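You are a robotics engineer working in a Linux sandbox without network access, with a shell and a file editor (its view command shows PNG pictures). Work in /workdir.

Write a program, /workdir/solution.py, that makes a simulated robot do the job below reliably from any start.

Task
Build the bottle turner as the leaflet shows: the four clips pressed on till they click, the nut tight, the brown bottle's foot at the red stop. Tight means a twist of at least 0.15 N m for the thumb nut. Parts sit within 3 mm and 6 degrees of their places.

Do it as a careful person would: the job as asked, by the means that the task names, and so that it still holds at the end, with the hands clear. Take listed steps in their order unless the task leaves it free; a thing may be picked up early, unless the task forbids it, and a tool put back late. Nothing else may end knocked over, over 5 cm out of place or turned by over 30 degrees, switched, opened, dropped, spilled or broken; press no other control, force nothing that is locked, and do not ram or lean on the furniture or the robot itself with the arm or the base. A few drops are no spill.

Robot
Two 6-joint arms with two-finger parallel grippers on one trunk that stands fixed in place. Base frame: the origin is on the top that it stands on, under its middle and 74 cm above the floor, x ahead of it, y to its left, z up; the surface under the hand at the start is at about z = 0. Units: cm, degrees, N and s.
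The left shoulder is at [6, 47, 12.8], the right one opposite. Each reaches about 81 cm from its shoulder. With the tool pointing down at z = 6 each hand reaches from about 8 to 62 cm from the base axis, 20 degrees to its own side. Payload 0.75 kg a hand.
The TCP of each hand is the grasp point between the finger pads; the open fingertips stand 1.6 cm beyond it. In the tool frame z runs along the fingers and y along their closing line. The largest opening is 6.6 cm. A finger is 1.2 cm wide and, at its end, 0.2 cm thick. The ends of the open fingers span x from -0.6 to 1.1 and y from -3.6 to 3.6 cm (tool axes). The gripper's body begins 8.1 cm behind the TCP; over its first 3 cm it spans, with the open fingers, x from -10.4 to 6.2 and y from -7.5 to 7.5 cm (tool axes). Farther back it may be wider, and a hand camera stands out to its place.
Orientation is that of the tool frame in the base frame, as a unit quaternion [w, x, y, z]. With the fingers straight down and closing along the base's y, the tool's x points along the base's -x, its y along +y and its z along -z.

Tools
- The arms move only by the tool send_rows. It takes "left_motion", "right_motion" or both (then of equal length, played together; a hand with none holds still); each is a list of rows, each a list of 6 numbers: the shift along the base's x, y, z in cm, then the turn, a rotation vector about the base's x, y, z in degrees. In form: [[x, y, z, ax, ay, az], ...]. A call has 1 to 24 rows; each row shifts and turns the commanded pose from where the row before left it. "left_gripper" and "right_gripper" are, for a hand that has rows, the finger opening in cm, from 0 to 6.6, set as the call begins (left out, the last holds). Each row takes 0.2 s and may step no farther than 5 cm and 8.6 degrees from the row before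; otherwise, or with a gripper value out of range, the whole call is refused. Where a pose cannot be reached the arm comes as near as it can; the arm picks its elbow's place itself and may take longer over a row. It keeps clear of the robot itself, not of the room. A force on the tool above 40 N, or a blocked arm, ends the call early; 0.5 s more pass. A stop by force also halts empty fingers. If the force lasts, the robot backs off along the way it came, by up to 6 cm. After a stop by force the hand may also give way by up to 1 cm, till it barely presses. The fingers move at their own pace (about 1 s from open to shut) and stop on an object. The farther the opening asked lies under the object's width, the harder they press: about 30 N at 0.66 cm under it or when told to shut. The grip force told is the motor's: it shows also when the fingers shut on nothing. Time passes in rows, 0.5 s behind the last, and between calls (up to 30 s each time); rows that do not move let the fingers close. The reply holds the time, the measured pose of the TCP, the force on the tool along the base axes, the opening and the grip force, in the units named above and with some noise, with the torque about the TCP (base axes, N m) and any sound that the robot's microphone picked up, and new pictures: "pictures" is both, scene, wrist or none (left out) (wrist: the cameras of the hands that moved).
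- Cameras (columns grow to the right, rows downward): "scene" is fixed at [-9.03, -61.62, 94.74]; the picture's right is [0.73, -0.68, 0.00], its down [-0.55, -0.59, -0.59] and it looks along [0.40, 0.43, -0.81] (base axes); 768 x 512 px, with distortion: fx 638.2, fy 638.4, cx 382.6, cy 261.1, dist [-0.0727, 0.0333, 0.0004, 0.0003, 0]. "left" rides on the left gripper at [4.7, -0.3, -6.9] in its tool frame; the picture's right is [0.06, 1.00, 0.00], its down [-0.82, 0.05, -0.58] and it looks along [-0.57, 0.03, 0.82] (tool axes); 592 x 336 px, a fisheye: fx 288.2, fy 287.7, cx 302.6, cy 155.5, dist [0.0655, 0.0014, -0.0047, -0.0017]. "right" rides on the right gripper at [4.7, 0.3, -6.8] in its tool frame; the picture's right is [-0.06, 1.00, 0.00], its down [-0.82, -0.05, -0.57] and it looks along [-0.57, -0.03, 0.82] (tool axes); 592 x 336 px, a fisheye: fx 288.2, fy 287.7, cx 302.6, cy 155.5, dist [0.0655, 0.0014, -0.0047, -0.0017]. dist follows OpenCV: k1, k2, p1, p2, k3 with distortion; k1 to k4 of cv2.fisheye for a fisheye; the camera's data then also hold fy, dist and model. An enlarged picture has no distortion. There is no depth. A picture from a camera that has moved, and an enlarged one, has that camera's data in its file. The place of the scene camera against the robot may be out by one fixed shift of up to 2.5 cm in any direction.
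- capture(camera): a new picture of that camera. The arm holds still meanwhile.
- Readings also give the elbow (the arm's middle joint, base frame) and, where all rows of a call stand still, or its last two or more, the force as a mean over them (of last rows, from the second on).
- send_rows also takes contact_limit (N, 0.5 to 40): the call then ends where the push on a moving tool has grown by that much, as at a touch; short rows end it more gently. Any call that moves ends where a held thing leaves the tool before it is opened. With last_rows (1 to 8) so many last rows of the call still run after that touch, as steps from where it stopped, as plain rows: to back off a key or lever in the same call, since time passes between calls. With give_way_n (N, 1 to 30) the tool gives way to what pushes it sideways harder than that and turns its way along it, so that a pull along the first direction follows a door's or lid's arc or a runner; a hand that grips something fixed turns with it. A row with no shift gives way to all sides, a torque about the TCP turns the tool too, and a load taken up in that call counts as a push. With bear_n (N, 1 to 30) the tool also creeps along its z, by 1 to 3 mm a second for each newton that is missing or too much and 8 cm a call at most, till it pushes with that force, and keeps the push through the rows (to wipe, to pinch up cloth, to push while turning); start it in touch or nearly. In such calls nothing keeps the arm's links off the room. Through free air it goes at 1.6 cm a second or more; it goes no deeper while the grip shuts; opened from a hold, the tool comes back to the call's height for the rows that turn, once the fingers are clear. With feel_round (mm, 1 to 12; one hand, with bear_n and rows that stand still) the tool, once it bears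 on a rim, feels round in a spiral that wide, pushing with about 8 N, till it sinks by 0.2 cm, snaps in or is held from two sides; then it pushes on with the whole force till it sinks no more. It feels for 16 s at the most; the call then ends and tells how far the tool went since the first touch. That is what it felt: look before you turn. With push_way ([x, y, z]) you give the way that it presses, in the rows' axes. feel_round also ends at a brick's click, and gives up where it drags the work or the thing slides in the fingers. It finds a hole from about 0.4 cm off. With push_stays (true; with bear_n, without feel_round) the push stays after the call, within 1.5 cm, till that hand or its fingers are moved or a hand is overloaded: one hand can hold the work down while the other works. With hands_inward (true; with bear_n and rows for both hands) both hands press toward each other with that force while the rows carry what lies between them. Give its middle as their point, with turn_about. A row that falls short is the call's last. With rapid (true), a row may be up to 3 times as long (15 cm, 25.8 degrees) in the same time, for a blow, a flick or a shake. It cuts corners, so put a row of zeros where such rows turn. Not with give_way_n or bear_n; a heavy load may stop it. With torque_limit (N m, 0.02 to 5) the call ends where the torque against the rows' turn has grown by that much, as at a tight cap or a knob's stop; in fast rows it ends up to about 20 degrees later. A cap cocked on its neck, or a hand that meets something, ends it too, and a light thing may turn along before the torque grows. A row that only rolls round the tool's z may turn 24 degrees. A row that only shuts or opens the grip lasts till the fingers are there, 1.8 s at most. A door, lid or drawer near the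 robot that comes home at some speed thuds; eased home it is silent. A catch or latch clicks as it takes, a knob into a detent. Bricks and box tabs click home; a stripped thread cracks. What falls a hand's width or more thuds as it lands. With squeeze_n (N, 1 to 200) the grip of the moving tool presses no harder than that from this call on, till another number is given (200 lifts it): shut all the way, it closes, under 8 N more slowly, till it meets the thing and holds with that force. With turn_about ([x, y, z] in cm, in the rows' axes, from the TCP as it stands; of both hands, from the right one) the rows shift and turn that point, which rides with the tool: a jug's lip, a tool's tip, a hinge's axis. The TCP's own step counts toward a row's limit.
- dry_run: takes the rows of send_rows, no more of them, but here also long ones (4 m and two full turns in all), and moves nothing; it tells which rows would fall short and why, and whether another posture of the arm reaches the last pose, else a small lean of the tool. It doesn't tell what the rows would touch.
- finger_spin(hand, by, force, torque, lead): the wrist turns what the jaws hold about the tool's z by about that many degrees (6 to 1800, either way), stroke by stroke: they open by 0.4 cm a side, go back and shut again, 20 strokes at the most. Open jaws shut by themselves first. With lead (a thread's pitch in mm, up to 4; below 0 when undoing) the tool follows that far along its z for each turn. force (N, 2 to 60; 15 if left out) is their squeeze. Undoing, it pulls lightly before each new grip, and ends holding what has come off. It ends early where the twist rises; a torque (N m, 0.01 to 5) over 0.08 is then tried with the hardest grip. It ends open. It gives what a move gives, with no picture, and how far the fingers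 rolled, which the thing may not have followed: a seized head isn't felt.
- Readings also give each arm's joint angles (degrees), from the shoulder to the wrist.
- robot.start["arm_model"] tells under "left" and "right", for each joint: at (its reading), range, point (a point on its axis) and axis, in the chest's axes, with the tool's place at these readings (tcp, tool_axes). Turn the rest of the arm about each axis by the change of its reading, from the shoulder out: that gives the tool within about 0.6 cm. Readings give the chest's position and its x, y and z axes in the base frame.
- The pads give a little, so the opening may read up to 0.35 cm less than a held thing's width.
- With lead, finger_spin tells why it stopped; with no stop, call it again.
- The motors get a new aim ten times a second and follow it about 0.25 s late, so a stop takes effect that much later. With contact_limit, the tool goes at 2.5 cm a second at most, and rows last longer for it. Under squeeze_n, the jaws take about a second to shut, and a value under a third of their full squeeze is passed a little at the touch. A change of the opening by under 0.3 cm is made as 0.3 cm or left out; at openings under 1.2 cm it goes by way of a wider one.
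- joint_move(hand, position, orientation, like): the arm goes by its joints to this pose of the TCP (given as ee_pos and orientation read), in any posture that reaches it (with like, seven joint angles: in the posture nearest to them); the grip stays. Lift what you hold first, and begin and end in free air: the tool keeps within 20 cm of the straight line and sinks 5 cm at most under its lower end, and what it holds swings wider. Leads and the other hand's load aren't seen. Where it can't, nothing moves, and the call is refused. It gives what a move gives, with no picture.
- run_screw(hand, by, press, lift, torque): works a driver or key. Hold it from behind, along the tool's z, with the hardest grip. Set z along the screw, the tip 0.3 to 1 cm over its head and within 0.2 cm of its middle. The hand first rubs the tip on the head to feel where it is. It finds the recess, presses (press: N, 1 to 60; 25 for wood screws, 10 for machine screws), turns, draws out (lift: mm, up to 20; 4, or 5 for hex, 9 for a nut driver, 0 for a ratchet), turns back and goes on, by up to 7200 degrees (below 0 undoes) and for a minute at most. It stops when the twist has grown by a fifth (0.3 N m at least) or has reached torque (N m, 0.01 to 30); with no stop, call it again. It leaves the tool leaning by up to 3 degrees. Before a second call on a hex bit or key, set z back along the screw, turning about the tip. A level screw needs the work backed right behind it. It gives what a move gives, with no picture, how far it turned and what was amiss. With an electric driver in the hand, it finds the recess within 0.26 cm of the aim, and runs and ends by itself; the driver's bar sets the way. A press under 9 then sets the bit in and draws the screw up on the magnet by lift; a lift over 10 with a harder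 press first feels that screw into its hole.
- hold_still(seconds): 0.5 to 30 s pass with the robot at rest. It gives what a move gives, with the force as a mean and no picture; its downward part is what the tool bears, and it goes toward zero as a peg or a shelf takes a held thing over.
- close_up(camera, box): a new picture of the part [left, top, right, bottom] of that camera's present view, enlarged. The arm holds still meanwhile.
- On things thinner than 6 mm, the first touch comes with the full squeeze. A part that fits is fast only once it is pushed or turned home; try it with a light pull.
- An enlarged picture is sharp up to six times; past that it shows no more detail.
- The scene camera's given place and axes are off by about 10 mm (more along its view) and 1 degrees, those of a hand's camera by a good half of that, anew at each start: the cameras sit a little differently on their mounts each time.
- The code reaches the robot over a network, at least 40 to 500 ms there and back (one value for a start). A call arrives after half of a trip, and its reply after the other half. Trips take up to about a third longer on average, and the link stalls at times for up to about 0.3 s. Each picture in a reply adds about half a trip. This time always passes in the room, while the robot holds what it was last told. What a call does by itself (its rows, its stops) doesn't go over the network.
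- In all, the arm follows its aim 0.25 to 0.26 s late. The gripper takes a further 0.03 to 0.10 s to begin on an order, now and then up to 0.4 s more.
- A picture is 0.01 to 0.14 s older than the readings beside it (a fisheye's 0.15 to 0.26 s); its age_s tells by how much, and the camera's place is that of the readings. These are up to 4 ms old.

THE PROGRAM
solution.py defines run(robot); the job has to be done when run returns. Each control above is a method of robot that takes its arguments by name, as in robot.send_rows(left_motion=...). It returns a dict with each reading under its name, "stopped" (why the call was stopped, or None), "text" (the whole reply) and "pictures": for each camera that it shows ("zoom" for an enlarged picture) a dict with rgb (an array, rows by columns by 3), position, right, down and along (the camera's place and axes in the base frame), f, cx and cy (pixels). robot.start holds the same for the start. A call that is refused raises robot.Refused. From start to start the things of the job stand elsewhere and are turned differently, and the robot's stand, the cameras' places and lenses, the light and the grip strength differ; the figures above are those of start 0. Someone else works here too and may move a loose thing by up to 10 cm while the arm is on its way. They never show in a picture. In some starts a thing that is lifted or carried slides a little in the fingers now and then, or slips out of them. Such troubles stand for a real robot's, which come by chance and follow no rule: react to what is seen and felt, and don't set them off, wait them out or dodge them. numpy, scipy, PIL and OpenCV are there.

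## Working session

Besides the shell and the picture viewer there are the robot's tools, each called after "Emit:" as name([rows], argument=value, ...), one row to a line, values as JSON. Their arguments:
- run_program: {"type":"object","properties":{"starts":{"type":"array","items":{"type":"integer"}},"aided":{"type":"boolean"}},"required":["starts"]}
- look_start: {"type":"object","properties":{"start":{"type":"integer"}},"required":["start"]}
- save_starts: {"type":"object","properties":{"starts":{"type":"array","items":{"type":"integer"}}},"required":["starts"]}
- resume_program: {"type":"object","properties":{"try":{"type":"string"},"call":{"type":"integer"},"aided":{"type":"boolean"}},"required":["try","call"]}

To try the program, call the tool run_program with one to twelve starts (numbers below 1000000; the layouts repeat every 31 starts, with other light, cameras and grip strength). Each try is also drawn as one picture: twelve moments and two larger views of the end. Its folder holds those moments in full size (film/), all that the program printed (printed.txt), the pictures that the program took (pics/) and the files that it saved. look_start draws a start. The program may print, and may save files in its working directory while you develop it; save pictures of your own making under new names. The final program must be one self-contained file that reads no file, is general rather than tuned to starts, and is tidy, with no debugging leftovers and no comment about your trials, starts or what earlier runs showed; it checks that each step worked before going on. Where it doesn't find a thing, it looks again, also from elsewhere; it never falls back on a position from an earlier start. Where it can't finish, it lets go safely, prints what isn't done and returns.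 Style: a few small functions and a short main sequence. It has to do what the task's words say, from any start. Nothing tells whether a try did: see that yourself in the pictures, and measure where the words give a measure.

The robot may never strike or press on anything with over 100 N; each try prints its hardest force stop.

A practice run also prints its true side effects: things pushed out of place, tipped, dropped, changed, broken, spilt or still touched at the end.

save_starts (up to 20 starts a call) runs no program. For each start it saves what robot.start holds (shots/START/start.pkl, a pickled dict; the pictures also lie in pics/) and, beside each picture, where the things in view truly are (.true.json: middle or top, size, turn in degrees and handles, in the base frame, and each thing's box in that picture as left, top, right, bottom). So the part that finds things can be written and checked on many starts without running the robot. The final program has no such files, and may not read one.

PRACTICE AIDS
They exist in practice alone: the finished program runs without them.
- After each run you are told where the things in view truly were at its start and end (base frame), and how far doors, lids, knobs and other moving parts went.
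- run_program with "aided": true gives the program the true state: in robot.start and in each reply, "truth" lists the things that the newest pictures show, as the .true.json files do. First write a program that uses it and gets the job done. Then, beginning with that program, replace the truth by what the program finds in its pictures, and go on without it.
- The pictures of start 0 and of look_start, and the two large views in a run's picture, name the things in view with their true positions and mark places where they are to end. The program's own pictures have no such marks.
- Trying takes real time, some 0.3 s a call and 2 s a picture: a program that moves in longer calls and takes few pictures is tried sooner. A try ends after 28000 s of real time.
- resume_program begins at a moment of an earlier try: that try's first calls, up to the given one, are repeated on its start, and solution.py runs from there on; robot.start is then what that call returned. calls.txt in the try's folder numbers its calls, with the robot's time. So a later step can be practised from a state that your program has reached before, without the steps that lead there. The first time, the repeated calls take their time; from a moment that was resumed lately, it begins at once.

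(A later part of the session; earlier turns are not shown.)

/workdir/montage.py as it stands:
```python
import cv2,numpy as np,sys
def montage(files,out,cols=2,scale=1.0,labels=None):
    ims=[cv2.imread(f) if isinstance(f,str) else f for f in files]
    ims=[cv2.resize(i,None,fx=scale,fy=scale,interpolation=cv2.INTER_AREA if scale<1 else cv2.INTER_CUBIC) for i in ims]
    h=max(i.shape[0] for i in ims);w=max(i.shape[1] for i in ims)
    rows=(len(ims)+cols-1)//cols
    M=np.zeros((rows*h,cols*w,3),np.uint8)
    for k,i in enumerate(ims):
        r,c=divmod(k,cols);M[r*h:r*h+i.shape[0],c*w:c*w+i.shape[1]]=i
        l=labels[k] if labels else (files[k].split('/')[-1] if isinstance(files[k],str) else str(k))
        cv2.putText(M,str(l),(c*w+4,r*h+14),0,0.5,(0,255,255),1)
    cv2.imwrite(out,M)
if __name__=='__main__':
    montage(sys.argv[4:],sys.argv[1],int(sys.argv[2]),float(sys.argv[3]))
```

Emit:
run_program(starts=[16])

```text
start 16: the program ran to its end; ended at 7 s after 11 calls; force stops 0; side effects: none; picture: runs/004_start16/film.png
truly, at the start (base frame, cm): turner base middle [34.2, 1.3, 2.3], turned -88.0 degrees; bearing block middle [35.9, 47.9, 2.5], turned -121.0 degrees; bearing block middle [18.9, 31.1, 2.5], turned -72.0 degrees; bearing block middle [39.9, 20.2, 2.5], turned -84.0 degrees; bearing block middle [23.6, 22.4, 2.5], turned -122.0 degrees; roller middle [44.2, 39.6, 2.3], turned -86.0 degrees; roller middle [50.6, 40.1, 2.3], turned -86.0 degrees; small brown bottle middle [47.0, -30.8, 3.7], turned -99.0 degrees; stop peg middle [34.3, -25.1, 4.7], turned 82.0 degrees; hopper post middle [33.4, -31.8, 7.2], turned -98.0 degrees; hopper arm middle [23.0, -35.5, 0.6], turned 165.0 degrees; sand hopper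 middle [32.3, -39.5, 3.7], turned 82.0 degrees; catch pan middle [20.1, -18.9, 1.5], turned -106.0 degrees; bearing clip middle [36.1, 35.1, 0.7], turned -86.0 degrees; bearing clip middle [32.9, 28.3, 0.7], turned -69.0 degrees; bearing clip middle [26.2, 34.0, 0.7], turned -120.0 degrees
truly, at the end (base frame, cm): turner base middle [34.2, 1.3, 2.3], turned -88.0 degrees; bearing block middle [35.9, 47.9, 2.5], turned -121.0 degrees; bearing block middle [18.9, 31.1, 2.5], turned -72.0 degrees; bearing block middle [39.9, 20.2, 2.5], turned -84.0 degrees; bearing block middle [23.6, 22.4, 2.5], turned -122.0 degrees; roller middle [44.2, 39.6, 2.3], turned -86.0 degrees; roller middle [50.6, 40.1, 2.3], turned -86.0 degrees; small brown bottle middle [47.0, -30.8, 3.7], turned -99.0 degrees; stop peg middle [34.3, -25.1, 4.7], turned 82.0 degrees; hopper post middle [33.4, -31.8, 7.2], turned -98.0 degrees; hopper arm middle [23.0, -35.5, 0.6], turned 165.0 degrees; sand hopper middle [32.3, -39.5, 3.7], turned 82.0 degrees; catch pan middle [20.1, -18.9, 1.5], turned -106.0 degrees; bearing clip middle [36.1, 35.1, 0.7], turned -86.0 degrees; bearing clip middle [32.9, 28.3, 0.7], turned -69.0 degrees; bearing clip middle [26.2, 34.0, 0.7], turned -120.0 degrees
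['Refused', 'start']
clock: 3.9
left_ee_pos: [34.67, 54.73, 25.61]
left_orientation: [-0.003, 0.001, 1.0, -0.002]
left_ft_force: [-7.0, -2.3, -6.1]
left_moment: [0.08, -0.18, 0.02]
left_gripper_width: 6.6
left_finger_force: 0.0
left_joint angles: [-15.1, -11.4, 0.0, 97.2, 0.1, 94.5, -15.3]
left_elbow: [5.92, 47.01, 43.39]
right_ee_pos: [32.87, -57.75, 25.42]
right_orientation: [-0.005, -0.001, 1.0, 0.006]
right_ft_force: [-7.0, 3.2, -6.8]
right_moment: [-0.04, -0.22, -0.01]
right_gripper_width: 6.6
right_finger_force: 0.1
right_joint angles: [-22.1, -12.5, 0.0, 98.6, 0.4, 94.7, -22.3]
right_elbow: [5.31, -46.71, 43.4]
left joints allow a turn about the tool's z of: [160.0, -190.0]
right joints allow a turn about the tool's z of: [190.0, -150.0]
chest position: [-0.01, 0.01, 12.82]
chest axes: [[1.0, 0.0, 0.0], [0.0, 1.0, 0.0], [0.0, 0.0, 1.0]]
dict_keys(['stopped', 'text', 'clock', 'left_ee_pos', 'left_orientation', 'left_ft_force', 'left_moment', 'left_gripper_width', 'left_finger_force', 'left_joint angles', 'left_elbow', 'right_ee_pos', 'right_orientation', 'right_ft_force', 'right_moment', 'right_gripper_width', 'right_finger_force', 'right_joint angles', 'right_elbow', "left joints allow a turn about the tool's z of", "right joints allow a turn about the tool's z of", 'chest position', 'chest axes', 'pictures'])
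2.99 times; it has an f, cx and cy of its own
{'position': array([-41.93, -60.81,  41.06]), 'right': array([ 0.6274, -0.7787,  0.    ]), 'down': array([-0.2572, -0.2073, -0.9439]), 'along': array([ 0.735 ,  0.5922, -0.3303]), 'f': 1844.5, 'cx': 240.8, 'cy': 425.2, 'age_s': 0.043} (512, 768, 3)
```

```bash
cd /workdir; ls runs/004_start16 runs/004_start16/pics; cat runs/004_start16/calls.txt
```

```text
runs/004_start16:
calls.txt
film
film.png
pics
printed.txt
solution.py

runs/004_start16/pics:
000_left.json
000_left.png
000_right.json
000_right.png
000_scene.json
000_scene.png
001_left.json
001_left.png
001_right.json
001_right.png
001_scene.json
001_scene.png
002_zoom.json
002_zoom.png
003_zoom.json
003_zoom.png
004_zoom.json
004_zoom.png
005_zoom.json
005_zoom.png
006_zoom.json
006_zoom.png
007_zoom.json
007_zoom.png
008_zoom.json
008_zoom.png
009_zoom.json
009_zoom.png
010_zoom.json
010_zoom.png
011_zoom.json
011_zoom.png
1 3.9 s send_rows
2 4.3 s close_up
3 4.6 s close_up
4 4.9 s close_up
5 5.2 s close_up
6 5.5 s close_up
7 5.7 s close_up
8 6.0 s close_up
9 6.3 s close_up
10 6.6 s close_up
11 6.9 s close_up
```

View /workdir/runs/004_start16/film.png

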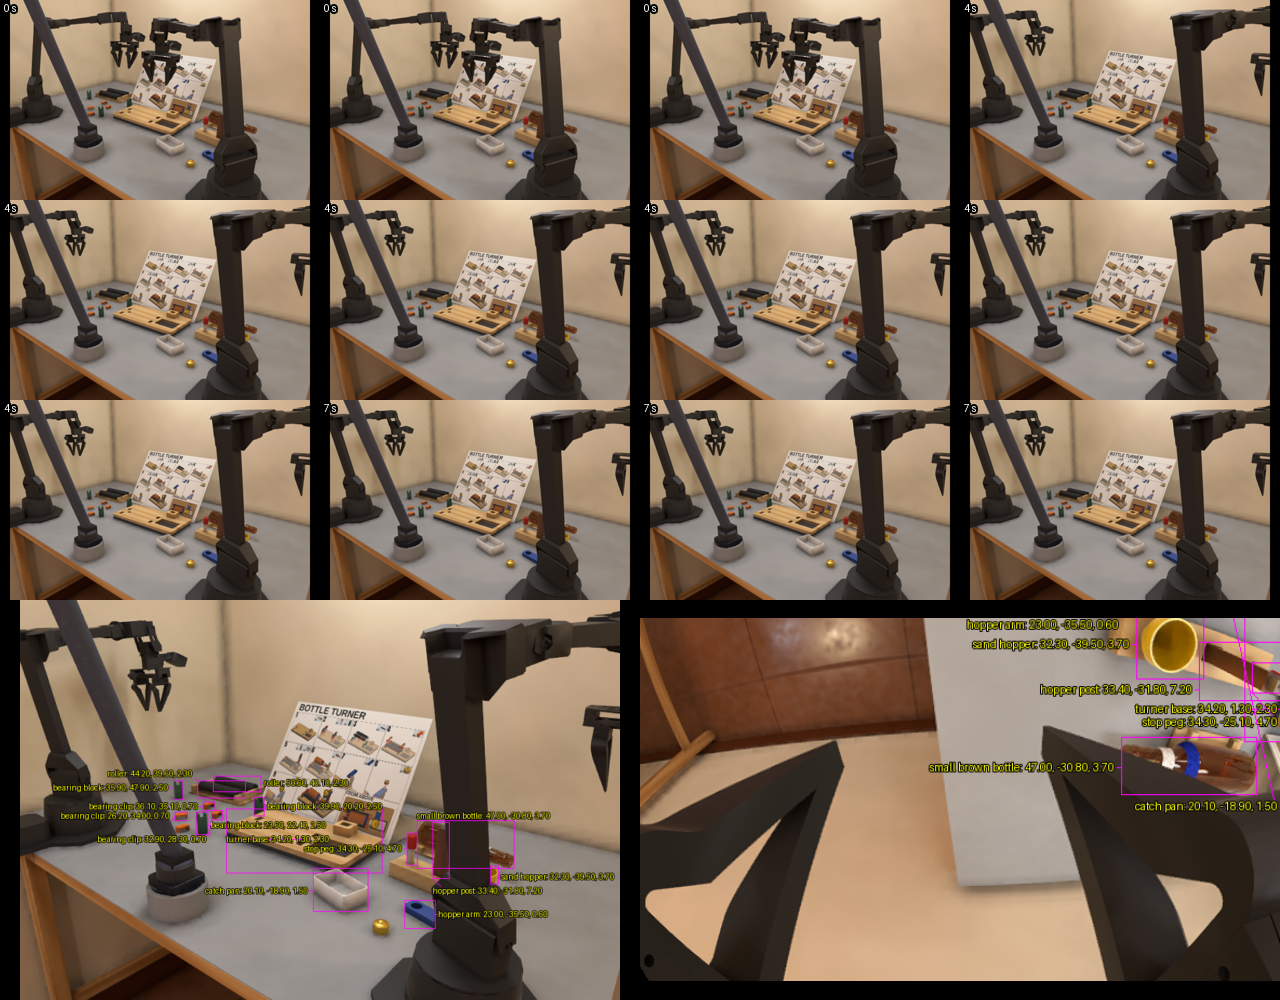

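View /workdir/runs/004_start16/pics/002_zoom.png

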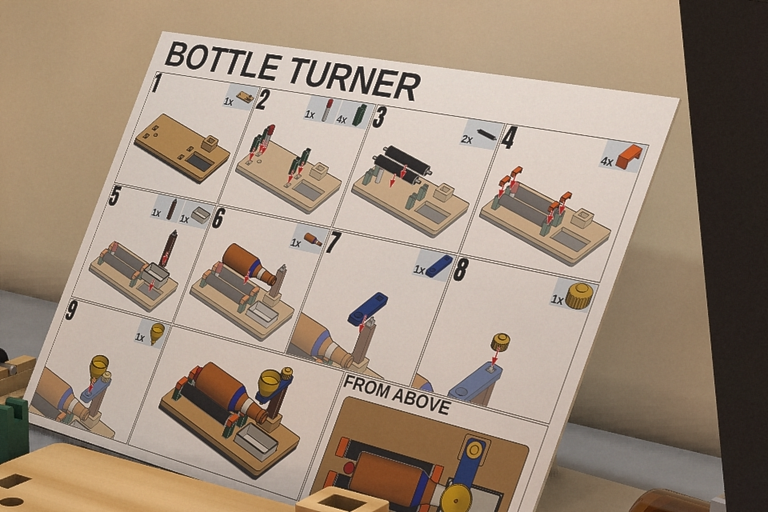

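```bash
cd /workdir; python3 montage.py tmp/m.png 3 0.85 runs/004_start16/pics/00[3-9]_zoom.png runs/004_start16/pics/01[01]_zoom.png
```

```text
(no output)
```

View /workdir/tmp/m.png

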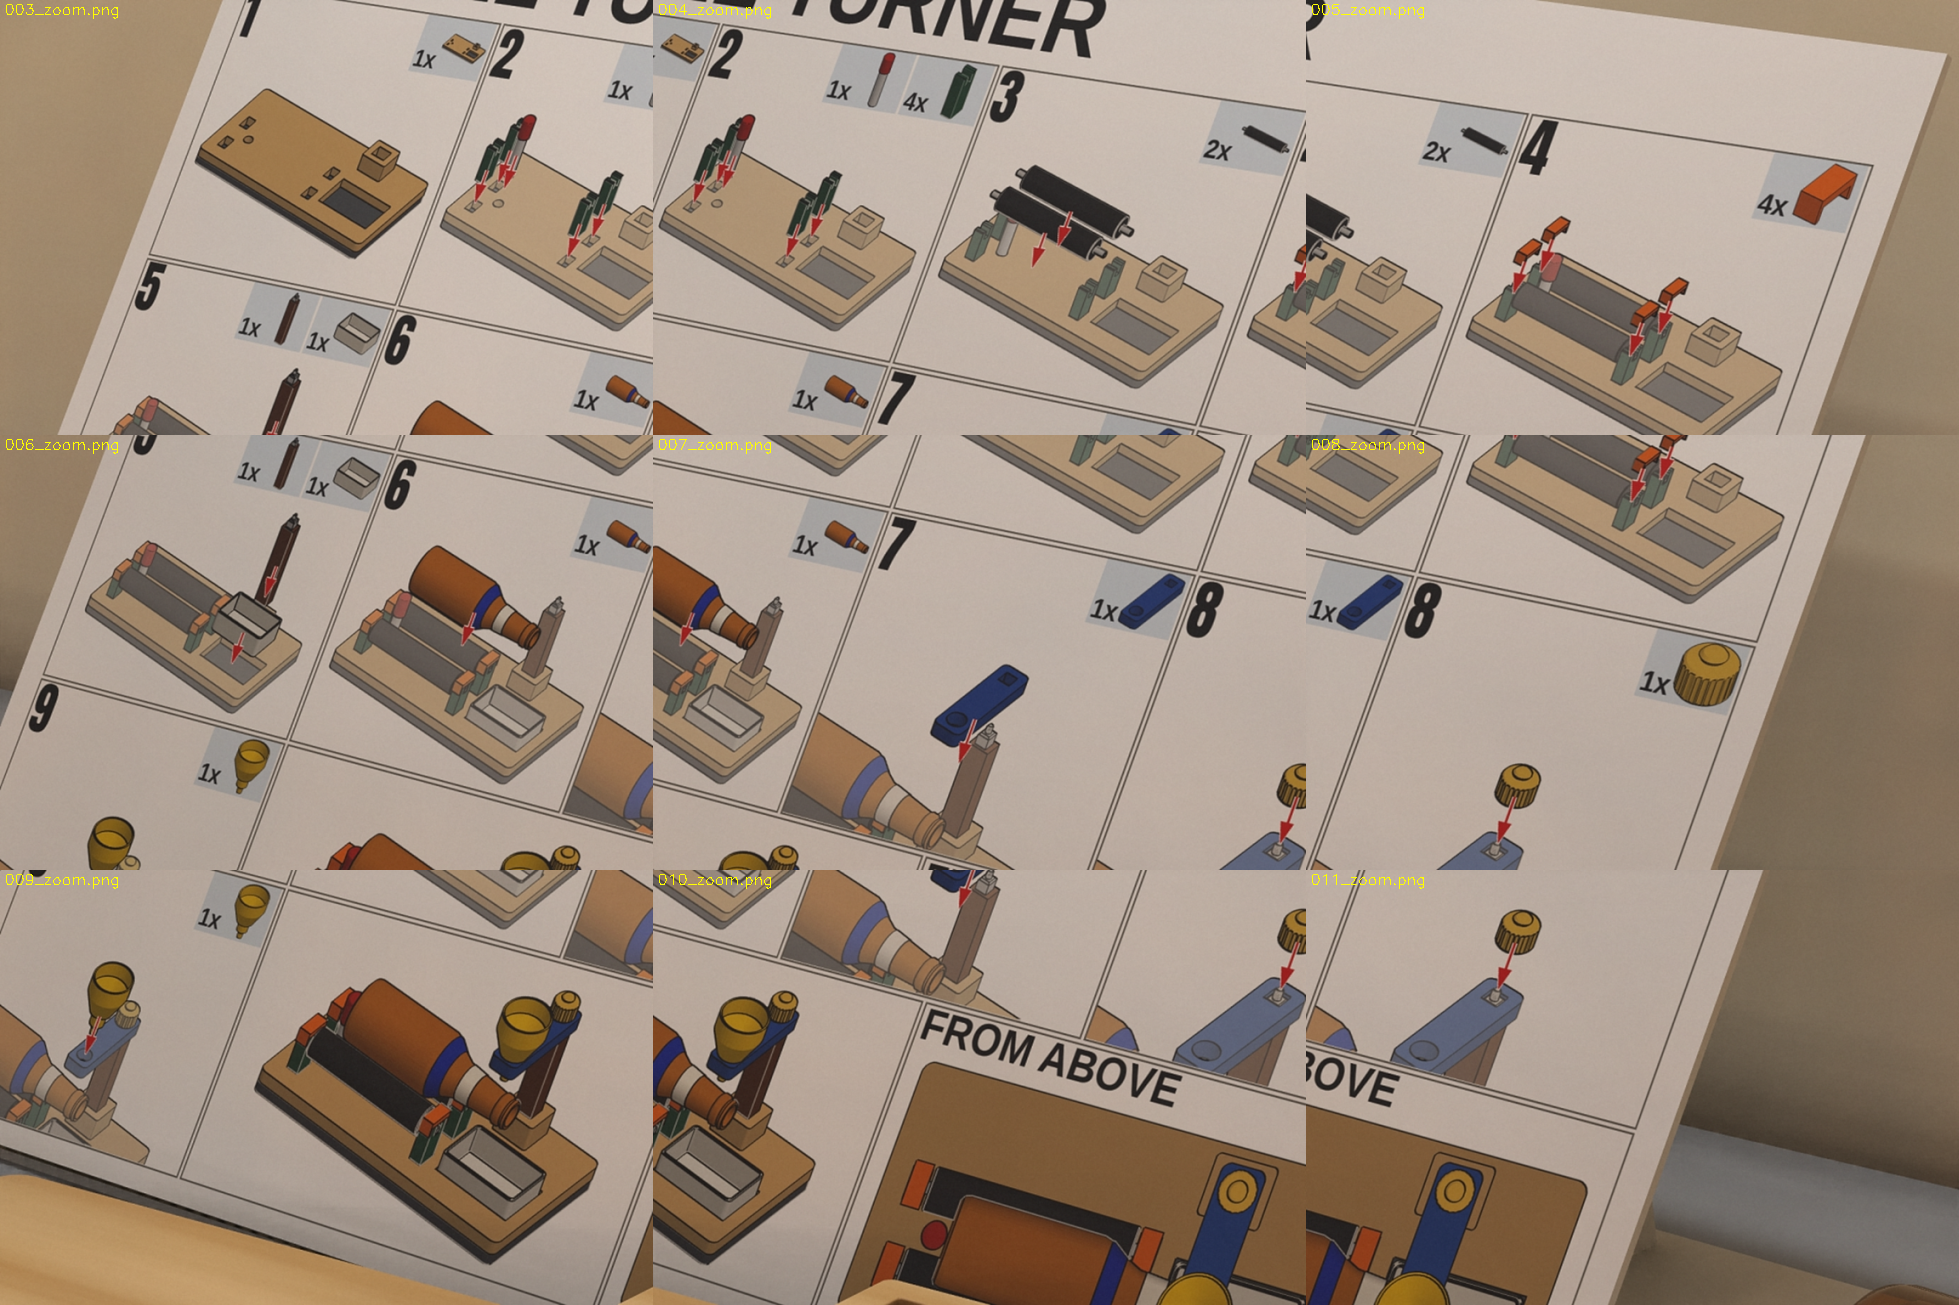

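```bash
cd /workdir; cat > solution.py <<'E'
import numpy as np, os, sys, cv2, json
def run(robot):
    s=robot.start
    T=s['truth']; print(type(T)); 
    L=np.array(s['left_ee_pos']);R=np.array(s['right_ee_pos'])
    dl=np.array([20,75,30])-L; dr=np.array([20,-75,30])-R
    r=robot.send_rows(left_motion=[list(dl/20)+[0,0,0]]*20,right_motion=[list(dr/20)+[0,0,0]]*20,pictures='scene')
    print(r['text'][:300])
    p=r['pictures']['scene']
    def proj(X):
        d=np.array(X)-p['position'];x=(d@p['right'])/(d@p['along']);y=(d@p['down'])/(d@p['along'])
        k=p['dist'];r2=x*x+y*y;g=1+k[0]*r2+k[1]*r2*r2
        return np.array([p['cx']+p['f']*x*g,p['cy']+p['f']*y*g])
    T=r['truth']
    print(T)
    n=1
    for t in T:
        pts=[np.array(t['centre'],float)]
        if t['name']=='turner base':
            a=np.radians(t['yaw']);u=np.array([np.cos(a),np.sin(a),0]);pts=[pts[0]+u*k for k in (-11,0,10)]
        if t['name']=='bearing block' and n>6: continue
        for c in pts:
            u=proj(c)
            robot.close_up(camera='scene',box=[int(u[0]-64),int(u[1]-42),int(u[0]+64),int(u[1]+43)]); n+=1
            print(n,t['name'])
E
```

```text
(no output)
```

Emit:
run_program(starts=[16,30], aided=true)

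```text
start 16: the program ran to its end; ended at 9 s after 18 calls; force stops 1, the hardest at 40 N; side effects: none; picture: runs/005_start16/film.png
truly, at the start (base frame, cm): turner base middle [34.2, 1.3, 2.3], turned -88.0 degrees; bearing block middle [35.9, 47.9, 2.5], turned -121.0 degrees; bearing block middle [18.9, 31.1, 2.5], turned -72.0 degrees; bearing block middle [39.9, 20.2, 2.5], turned -84.0 degrees; bearing block middle [23.6, 22.4, 2.5], turned -122.0 degrees; roller middle [44.2, 39.6, 2.3], turned -86.0 degrees; roller middle [50.6, 40.1, 2.3], turned -86.0 degrees; small brown bottle middle [47.0, -30.8, 3.7], turned -99.0 degrees; stop peg middle [34.3, -25.1, 4.7], turned 82.0 degrees; hopper post middle [33.4, -31.8, 7.2], turned -98.0 degrees; hopper arm middle [23.0, -35.5, 0.6], turned 165.0 degrees; sand hopper middle [32.3, -39.5, 3.7], turned 82.0 degrees; catch pan middle [20.1, -18.9, 1.5], turned -106.0 degrees; bearing clip middle [36.1, 35.1, 0.7], turned -86.0 degrees; bearing clip middle [32.9, 28.3, 0.7], turned -69.0 degrees; bearing clip middle [26.2, 34.0, 0.7], turned -120.0 degrees
truly, at the end (base frame, cm): turner base middle [34.2, 1.3, 2.3], turned -88.0 degrees; bearing block middle [35.9, 47.9, 2.5], turned -121.0 degrees; bearing block middle [18.9, 31.1, 2.5], turned -72.0 degrees; bearing block middle [39.9, 20.2, 2.5], turned -84.0 degrees; bearing block middle [23.6, 22.4, 2.5], turned -122.0 degrees; roller middle [44.2, 39.6, 2.3], turned -86.0 degrees; roller middle [50.6, 40.1, 2.3], turned -86.0 degrees; small brown bottle middle [47.0, -30.8, 3.7], turned -99.0 degrees; stop peg middle [34.3, -25.1, 4.7], turned 82.0 degrees; hopper post middle [33.4, -31.8, 7.2], turned -98.0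 degrees; hopper arm middle [23.0, -35.5, 0.6], turned 165.0 degrees; sand hopper middle [32.3, -39.5, 3.7], turned 82.0 degrees; catch pan middle [20.1, -18.9, 1.5], turned -106.0 degrees; bearing clip middle [36.1, 35.1, 0.7], turned -86.0 degrees; bearing clip middle [32.9, 28.3, 0.7], turned -69.0 degrees; bearing clip middle [26.2, 34.0, 0.7], turned -120.0 degrees
04, 0.05]
left_gripper_width: 6.6
left_finger_force: 0.0
left_joint angles: [-43.7, -23.9, 0.0, 100.7, 1.8, 104.0, -44.5]
left_elbow: [1.12, 42.41, 42.5
[{'name': 'turner base', 'centre': [34.2, 1.3, 2.3], 'size': [32.0, 16.0, 4.6], 'yaw': -88.0, 'tilt': 0, 'foot_top_z': [0.0, 4.6]}, {'name': 'bearing block', 'centre': [35.9, 47.9, 2.5], 'size': [1.4, 2.2, 5.0], 'yaw': -121.0, 'tilt': 0, 'foot_top_z': [0.0, 5.0]}, {'name': 'bearing block', 'centre': [18.9, 31.1, 2.5], 'size': [1.4, 2.2, 5.0], 'yaw': -72.0, 'tilt': 0, 'foot_top_z': [0.0, 5.0]}, {'name': 'bearing block', 'centre': [39.9, 20.2, 2.5], 'size': [1.4, 2.2, 5.0], 'yaw': -84.0, 'tilt': 0, 'foot_top_z': [0.0, 5.0]}, {'name': 'bearing block', 'centre': [23.6, 22.4, 2.5], 'size': [1.4, 2.2, 5.0], 'yaw': -122.0, 'tilt': 0, 'foot_top_z': [0.0, 5.0]}, {'name': 'roller', 'centre': [44.2, 39.6, 2.3], 'size': [18.2, 2.8, 2.8], 'yaw': -86.0, 'tilt': 11, 'foot_top_z': [0.7, 3.9]}, {'name': 'roller', 'centre': [50.6, 40.1, 2.3], 'size': [18.2, 2.8, 2.8], 'yaw': -86.0, 'tilt': 11, 'foot_top_z': [0.7, 3.9]}, {'name': 'small brown bottle', 'centre': [47.0, -30.8, 3.7], 'size': [20.0, 5.8, 5.8], 'yaw': -99.0, 'tilt': 0, 'foot_top_z': [0.8, 6.7]}, {'name': 'stop peg', 'centre': [34.3, -25.1, 4.7], 'size': [1.8, 1.8, 8.4], 'yaw': 82.0, 'tilt': 0, 'foot_top_z': [0.5, 8.9]}, {'name': 'hopper post', 'centre': [33.4, -31.8, 7.2], 'size': [2.2, 1.8, 13.4], 'yaw': -98.0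, 'tilt': 0, 'foot_top_z': [0.5, 13.9]}, {'name': 'hopper arm', 'centre': [23.0, -35.5, 0.6], 'size': [3.0, 10.7, 1.2], 'yaw': 165.0, 'tilt': 0, 'foot_top_z': [0.0, 1.2]}, {'name': 'sand hopper', 'centre': [32.3, -39.5, 3.7], 'size': [5.0, 5.0, 6.4], 'yaw': 82.0, 'tilt': 0, 'foot_top_z': [0.5, 6.9]}, {'name': 'catch pan', 'centre': [20.1, -18.9, 1.5], 'size': [9.0, 5.6, 3.0], 'yaw': -106.0, 'tilt': 0, 'foot_top_z': [0.0, 3.0]}, {'name': 'bearing clip', 'centre': [36.1, 35.1, 0.7], 'size': [1.4, 2.9, 1.4], 'yaw': -86.0, 'tilt': 0, 'foot_top_z': [0.0, 1.4]}, {'name': 'bearing clip', 'centre': [32.9, 28.3, 0.7], 'size': [1.4, 2.9, 1.4], 'yaw': -69.0, 'tilt': 0, 'foot_top_z': [0.0, 1.4]}, {'name': 'bearing clip', 'centre': [26.2, 34.0, 0.7], 'size': [1.4, 2.9, 1.4], 'yaw': -120.0, 'tilt': 0, 'foot_top_z': [0.0, 1.4]}]
2 turner base
3 turner base
4 turner base
5 bearing block
6 bearing block
7 bearing block
8 roller
9 roller
10 small brown bottle
11 stop peg
12 hopper post
13 hopper arm
14 sand hopper
15 catch pan
16 bearing clip
17 bearing clip
18 bearing clip

start 30: the program ran to its end; ended at 11 s after 18 calls; force stops 1, the hardest at 40 N; side effects: none; picture: runs/005_start30/film.png
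truly, at the start (base frame, cm): turner base middle [39.1, 2.5, 2.3], turned -93.0 degrees; bearing block middle [28.3, 44.4, 2.5], turned -80.0 degrees; bearing block middle [24.0, 36.8, 2.5], turned -92.0 degrees; bearing block middle [28.9, 23.2, 2.5], turned -129.0 degrees; bearing block middle [21.7, 17.1, 2.5], turned -85.0 degrees; roller middle [38.3, 35.7, 2.3], turned -98.0 degrees; roller middle [44.6, 34.9, 2.3], turned -98.0 degrees; small brown bottle middle [53.0, -29.7, 3.7], turned -105.0 degrees; stop peg middle [33.7, -22.3, 4.7], turned 99.0 degrees; hopper post middle [34.8, -28.9, 7.2], turned -81.0 degrees; hopper arm middle [27.2, -27.9, 0.6], turned 177.0 degrees; sand hopper middle [36.1, -36.6, 3.7], turned 99.0 degrees; catch pan middle [14.9, -20.5, 1.5], turned -55.0 degrees; bearing clip middle [18.8, 43.8, 0.7], turned -54.0 degrees; bearing clip middle [29.0, 33.7, 0.7], turned -71.0 degrees; bearing clip middle [10.4, 29.9, 0.7], turned -124.0 degrees
truly, at the end (base frame, cm): turner base middle [39.1, 2.5, 2.3], turned -93.0 degrees; bearing block middle [28.3, 44.4, 2.5], turned -80.0 degrees; bearing block middle [24.0, 36.8, 2.5], turned -92.0 degrees; bearing block middle [28.9, 23.2, 2.5], turned -129.0 degrees; bearing block middle [21.7, 17.1, 2.5], turned -85.0 degrees; roller middle [38.3, 35.7, 2.3], turned -98.0 degrees; roller middle [44.6, 34.9, 2.3], turned -98.0 degrees; small brown bottle middle [53.0, -29.7, 3.7], turned -105.0 degrees; stop peg middle [33.7, -22.3, 4.7], turned 99.0 degrees; hopper post middle [34.8, -28.9, 7.2], turned -81.0 degrees; hopper arm middle [27.2, -27.9, 0.6], turned 177.0 degrees; sand hopper middle [36.1, -36.6, 3.7], turned 99.0 degrees; catch pan middle [14.9, -20.5, 1.5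], turned -55.0 degrees; bearing clip middle [18.8, 43.8, 0.7], turned -54.0 degrees; bearing clip middle [29.0, 33.7, 0.7], turned -71.0 degrees; bearing clip middle [10.4, 29.9, 0.7], turned -124.0 degrees
.03, -0.07]
left_gripper_width: 6.6
left_finger_force: 0.1
left_joint angles: [-44.1, -23.4, 0.0, 99.3, 1.9, 105.4, -45.5]
left_elbow: [1.41, 42.51, 42.6
[{'name': 'turner base', 'centre': [39.1, 2.5, 2.3], 'size': [32.0, 16.0, 4.6], 'yaw': -93.0, 'tilt': 0, 'foot_top_z': [0.0, 4.6]}, {'name': 'bearing block', 'centre': [28.3, 44.4, 2.5], 'size': [1.4, 2.2, 5.0], 'yaw': -80.0, 'tilt': 0, 'foot_top_z': [0.0, 5.0]}, {'name': 'bearing block', 'centre': [24.0, 36.8, 2.5], 'size': [1.4, 2.2, 5.0], 'yaw': -92.0, 'tilt': 0, 'foot_top_z': [0.0, 5.0]}, {'name': 'bearing block', 'centre': [28.9, 23.2, 2.5], 'size': [1.4, 2.2, 5.0], 'yaw': -129.0, 'tilt': 0, 'foot_top_z': [0.0, 5.0]}, {'name': 'bearing block', 'centre': [21.7, 17.1, 2.5], 'size': [1.4, 2.2, 5.0], 'yaw': -85.0, 'tilt': 0, 'foot_top_z': [0.0, 5.0]}, {'name': 'roller', 'centre': [38.3, 35.7, 2.3], 'size': [18.2, 2.8, 2.8], 'yaw': -98.0, 'tilt': 11, 'foot_top_z': [0.7, 3.9]}, {'name': 'roller', 'centre': [44.6, 34.9, 2.3], 'size': [18.2, 2.8, 2.8], 'yaw': -98.0, 'tilt': 11, 'foot_top_z': [0.7, 3.9]}, {'name': 'small brown bottle', 'centre': [53.0, -29.7, 3.7], 'size': [20.0, 5.8, 5.8], 'yaw': -105.0, 'tilt': 0, 'foot_top_z': [0.8, 6.7]}, {'name': 'stop peg', 'centre': [33.7, -22.3, 4.7], 'size': [1.8, 1.8, 8.4], 'yaw': 99.0, 'tilt': 0, 'foot_top_z': [0.5, 8.9]}, {'name': 'hopper post', 'centre': [34.8, -28.9, 7.2], 'size': [2.2, 1.8, 13.4], 'yaw': -81.0, 'tilt': 0, 'foot_top_z': [0.5, 13.9]}, {'name': 'hopper arm', 'centre': [27.2, -27.9, 0.6], 'size': [3.0, 10.7, 1.2], 'yaw': 177.0, 'tilt': 0, 'foot_top_z': [0.0,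 1.2]}, {'name': 'sand hopper', 'centre': [36.1, -36.6, 3.7], 'size': [5.0, 5.0, 6.4], 'yaw': 99.0, 'tilt': 0, 'foot_top_z': [0.5, 6.9]}, {'name': 'catch pan', 'centre': [14.9, -20.5, 1.5], 'size': [9.0, 5.6, 3.0], 'yaw': -55.0, 'tilt': 0, 'foot_top_z': [0.0, 3.0]}, {'name': 'bearing clip', 'centre': [18.8, 43.8, 0.7], 'size': [1.4, 2.9, 1.4], 'yaw': -54.0, 'tilt': 0, 'foot_top_z': [0.0, 1.4]}, {'name': 'bearing clip', 'centre': [29.0, 33.7, 0.7], 'size': [1.4, 2.9, 1.4], 'yaw': -71.0, 'tilt': 0, 'foot_top_z': [0.0, 1.4]}, {'name': 'bearing clip', 'centre': [10.4, 29.9, 0.7], 'size': [1.4, 2.9, 1.4], 'yaw': -124.0, 'tilt': 0, 'foot_top_z': [0.0, 1.4]}]
2 turner base
3 turner base
4 turner base
5 bearing block
6 bearing block
7 bearing block
8 roller
9 roller
10 small brown bottle
11 stop peg
12 hopper post
13 hopper arm
14 sand hopper
15 catch pan
16 bearing clip
17 bearing clip
18 bearing clip
```

```bash
cd /workdir; head -8 runs/005_start16/printed.txt | cut -c1-300; P=runs/005_start16/pics; python3 montage.py tmp/m.png 3 0.85 $P/001_scene.png $P/00[2-7]_zoom.png $P/008_zoom.png $P/010_zoom.png;  python3 montage.py tmp/m2.png 3 0.85 $P/01[1-8]_zoom.png
```

```text
<class 'list'>
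clock: 4.2
left_ee_pos: [22.46, 61.91, 29.53]
left_orientation: [0.006, 0.011, 1.0, -0.016]
left_ft_force: [0.1, -2.3, -1.7]
left_moment: [0.28, -0.04, 0.05]
left_gripper_width: 6.6
left_finger_force: 0.0
```

View /workdir/tmp/m.png

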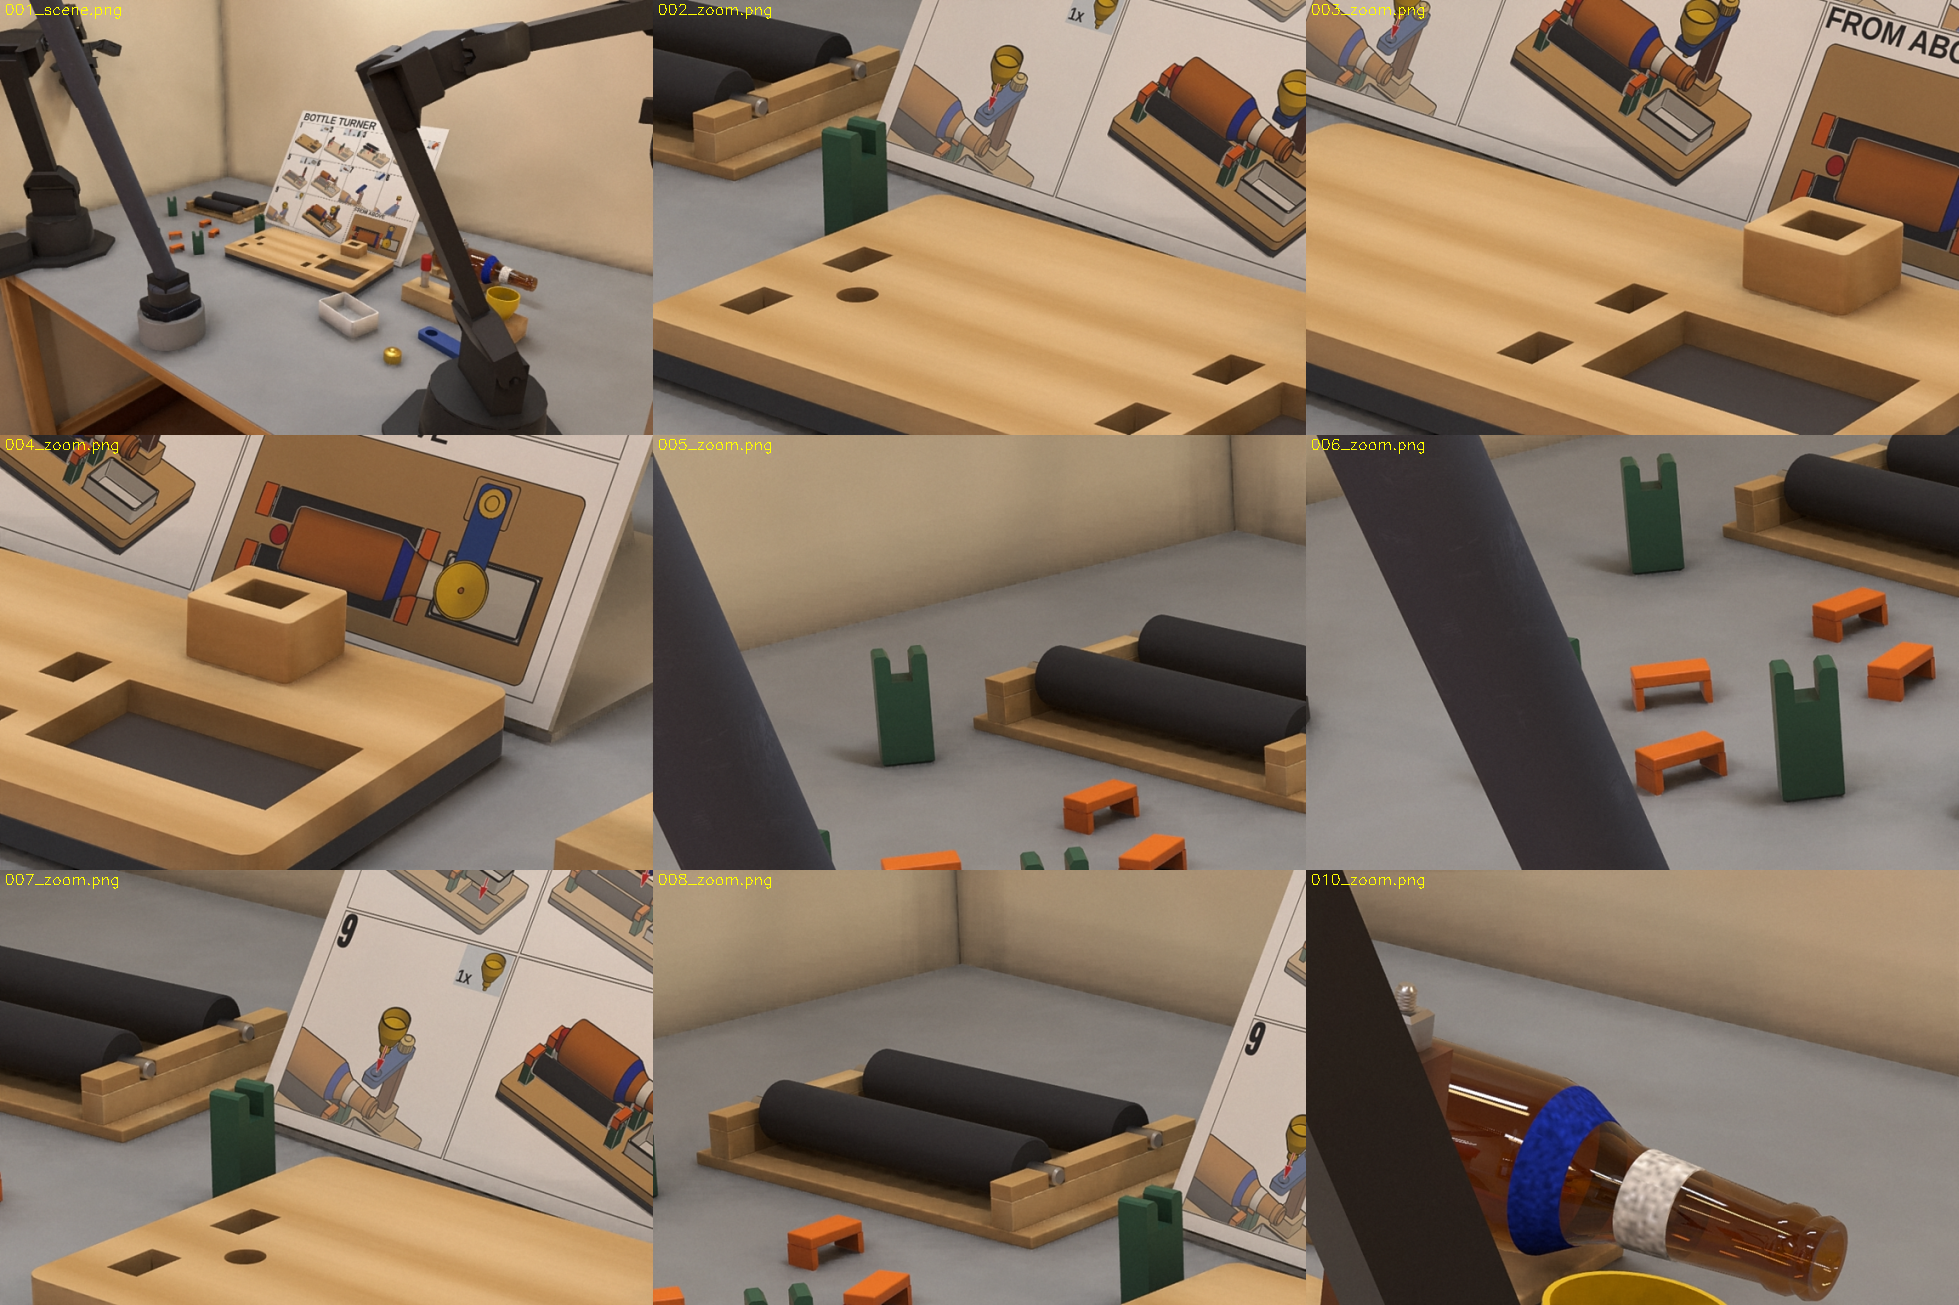

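View /workdir/tmp/m2.png

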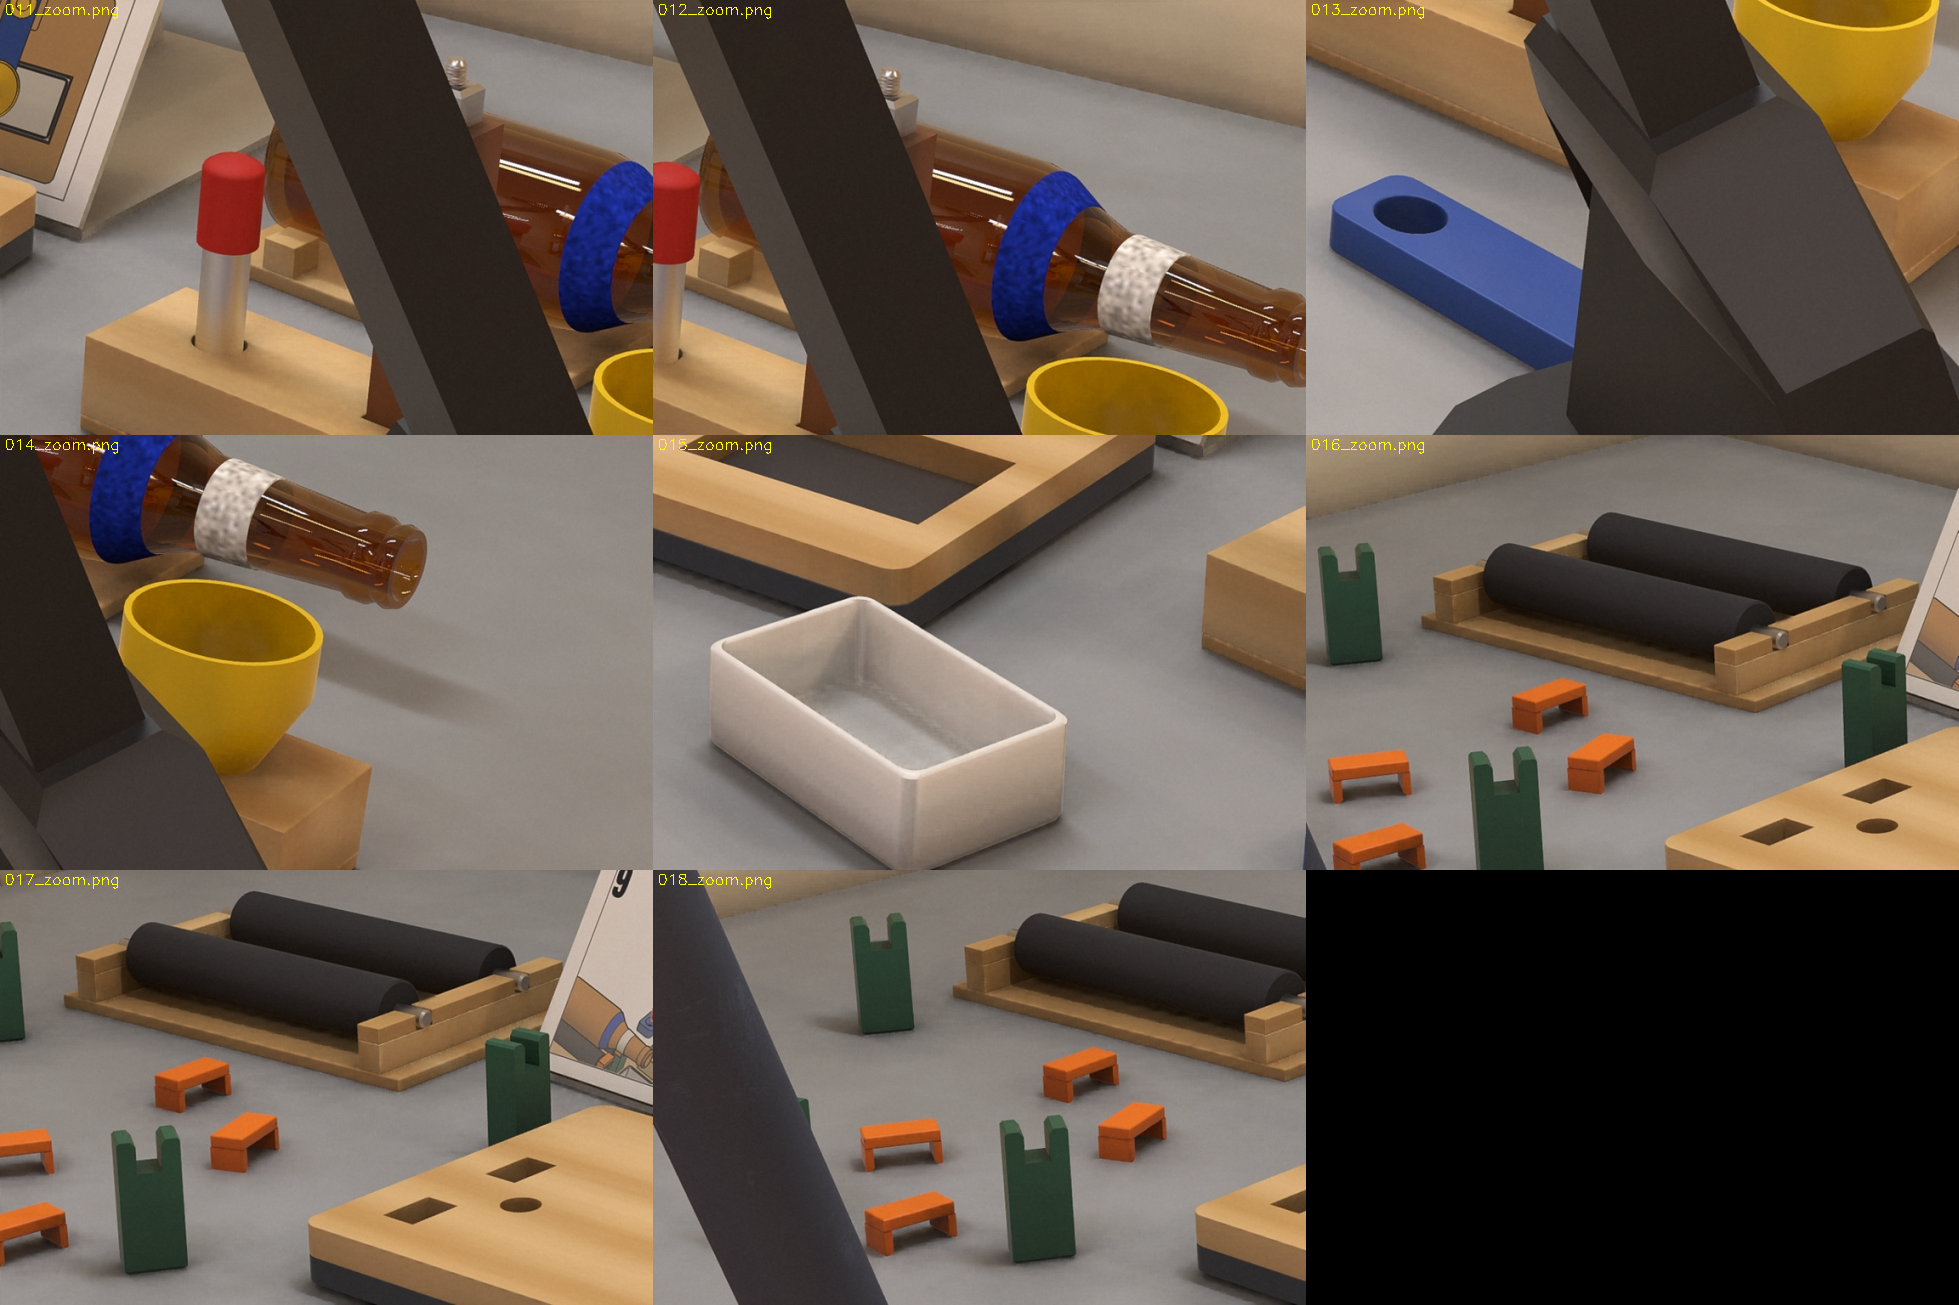

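```bash
cd /workdir; P=runs/005_start30/pics; python3 montage.py tmp/m.png 3 0.85 $P/00[2-4]_zoom.png $P/008_zoom.png $P/010_zoom.png $P/012_zoom.png $P/013_zoom.png $P/015_zoom.png $P/017_zoom.png
```

```text
[ WARN:0@0.118] global loadsave.cpp:275 findDecoder imread_('runs/005_start30/pics/015_zoom.png'): can't open/read file: check file path/integrity
Traceback (most recent call last):
  File "/workdir/montage.py", line 14, in <module>
    montage(sys.argv[4:],sys.argv[1],int(sys.argv[2]),float(sys.argv[3]))
    ~~~~~~~^^^^^^^^^^^^^^^^^^^^^^^^^^^^^^^^^^^^^^^^^^^^^^^^^^^^^^^^^^^^^^
  File "/workdir/montage.py", line 4, in montage
    ims=[cv2.resize(i,None,fx=scale,fy=scale,interpolation=cv2.INTER_AREA if scale<1 else cv2.INTER_CUBIC) for i in ims]
         ~~~~~~~~~~^^^^^^^^^^^^^^^^^^^^^^^^^^^^^^^^^^^^^^^^^^^^^^^^^^^^^^^^^^^^^^^^^^^^^^^^^^^^^^^^^^^^^^^
cv2.error: OpenCV(4.12.0) /io/opencv/modules/imgproc/src/resize.cpp:4208: error: (-215:Assertion failed) !ssize.empty() in function 'resize'
```

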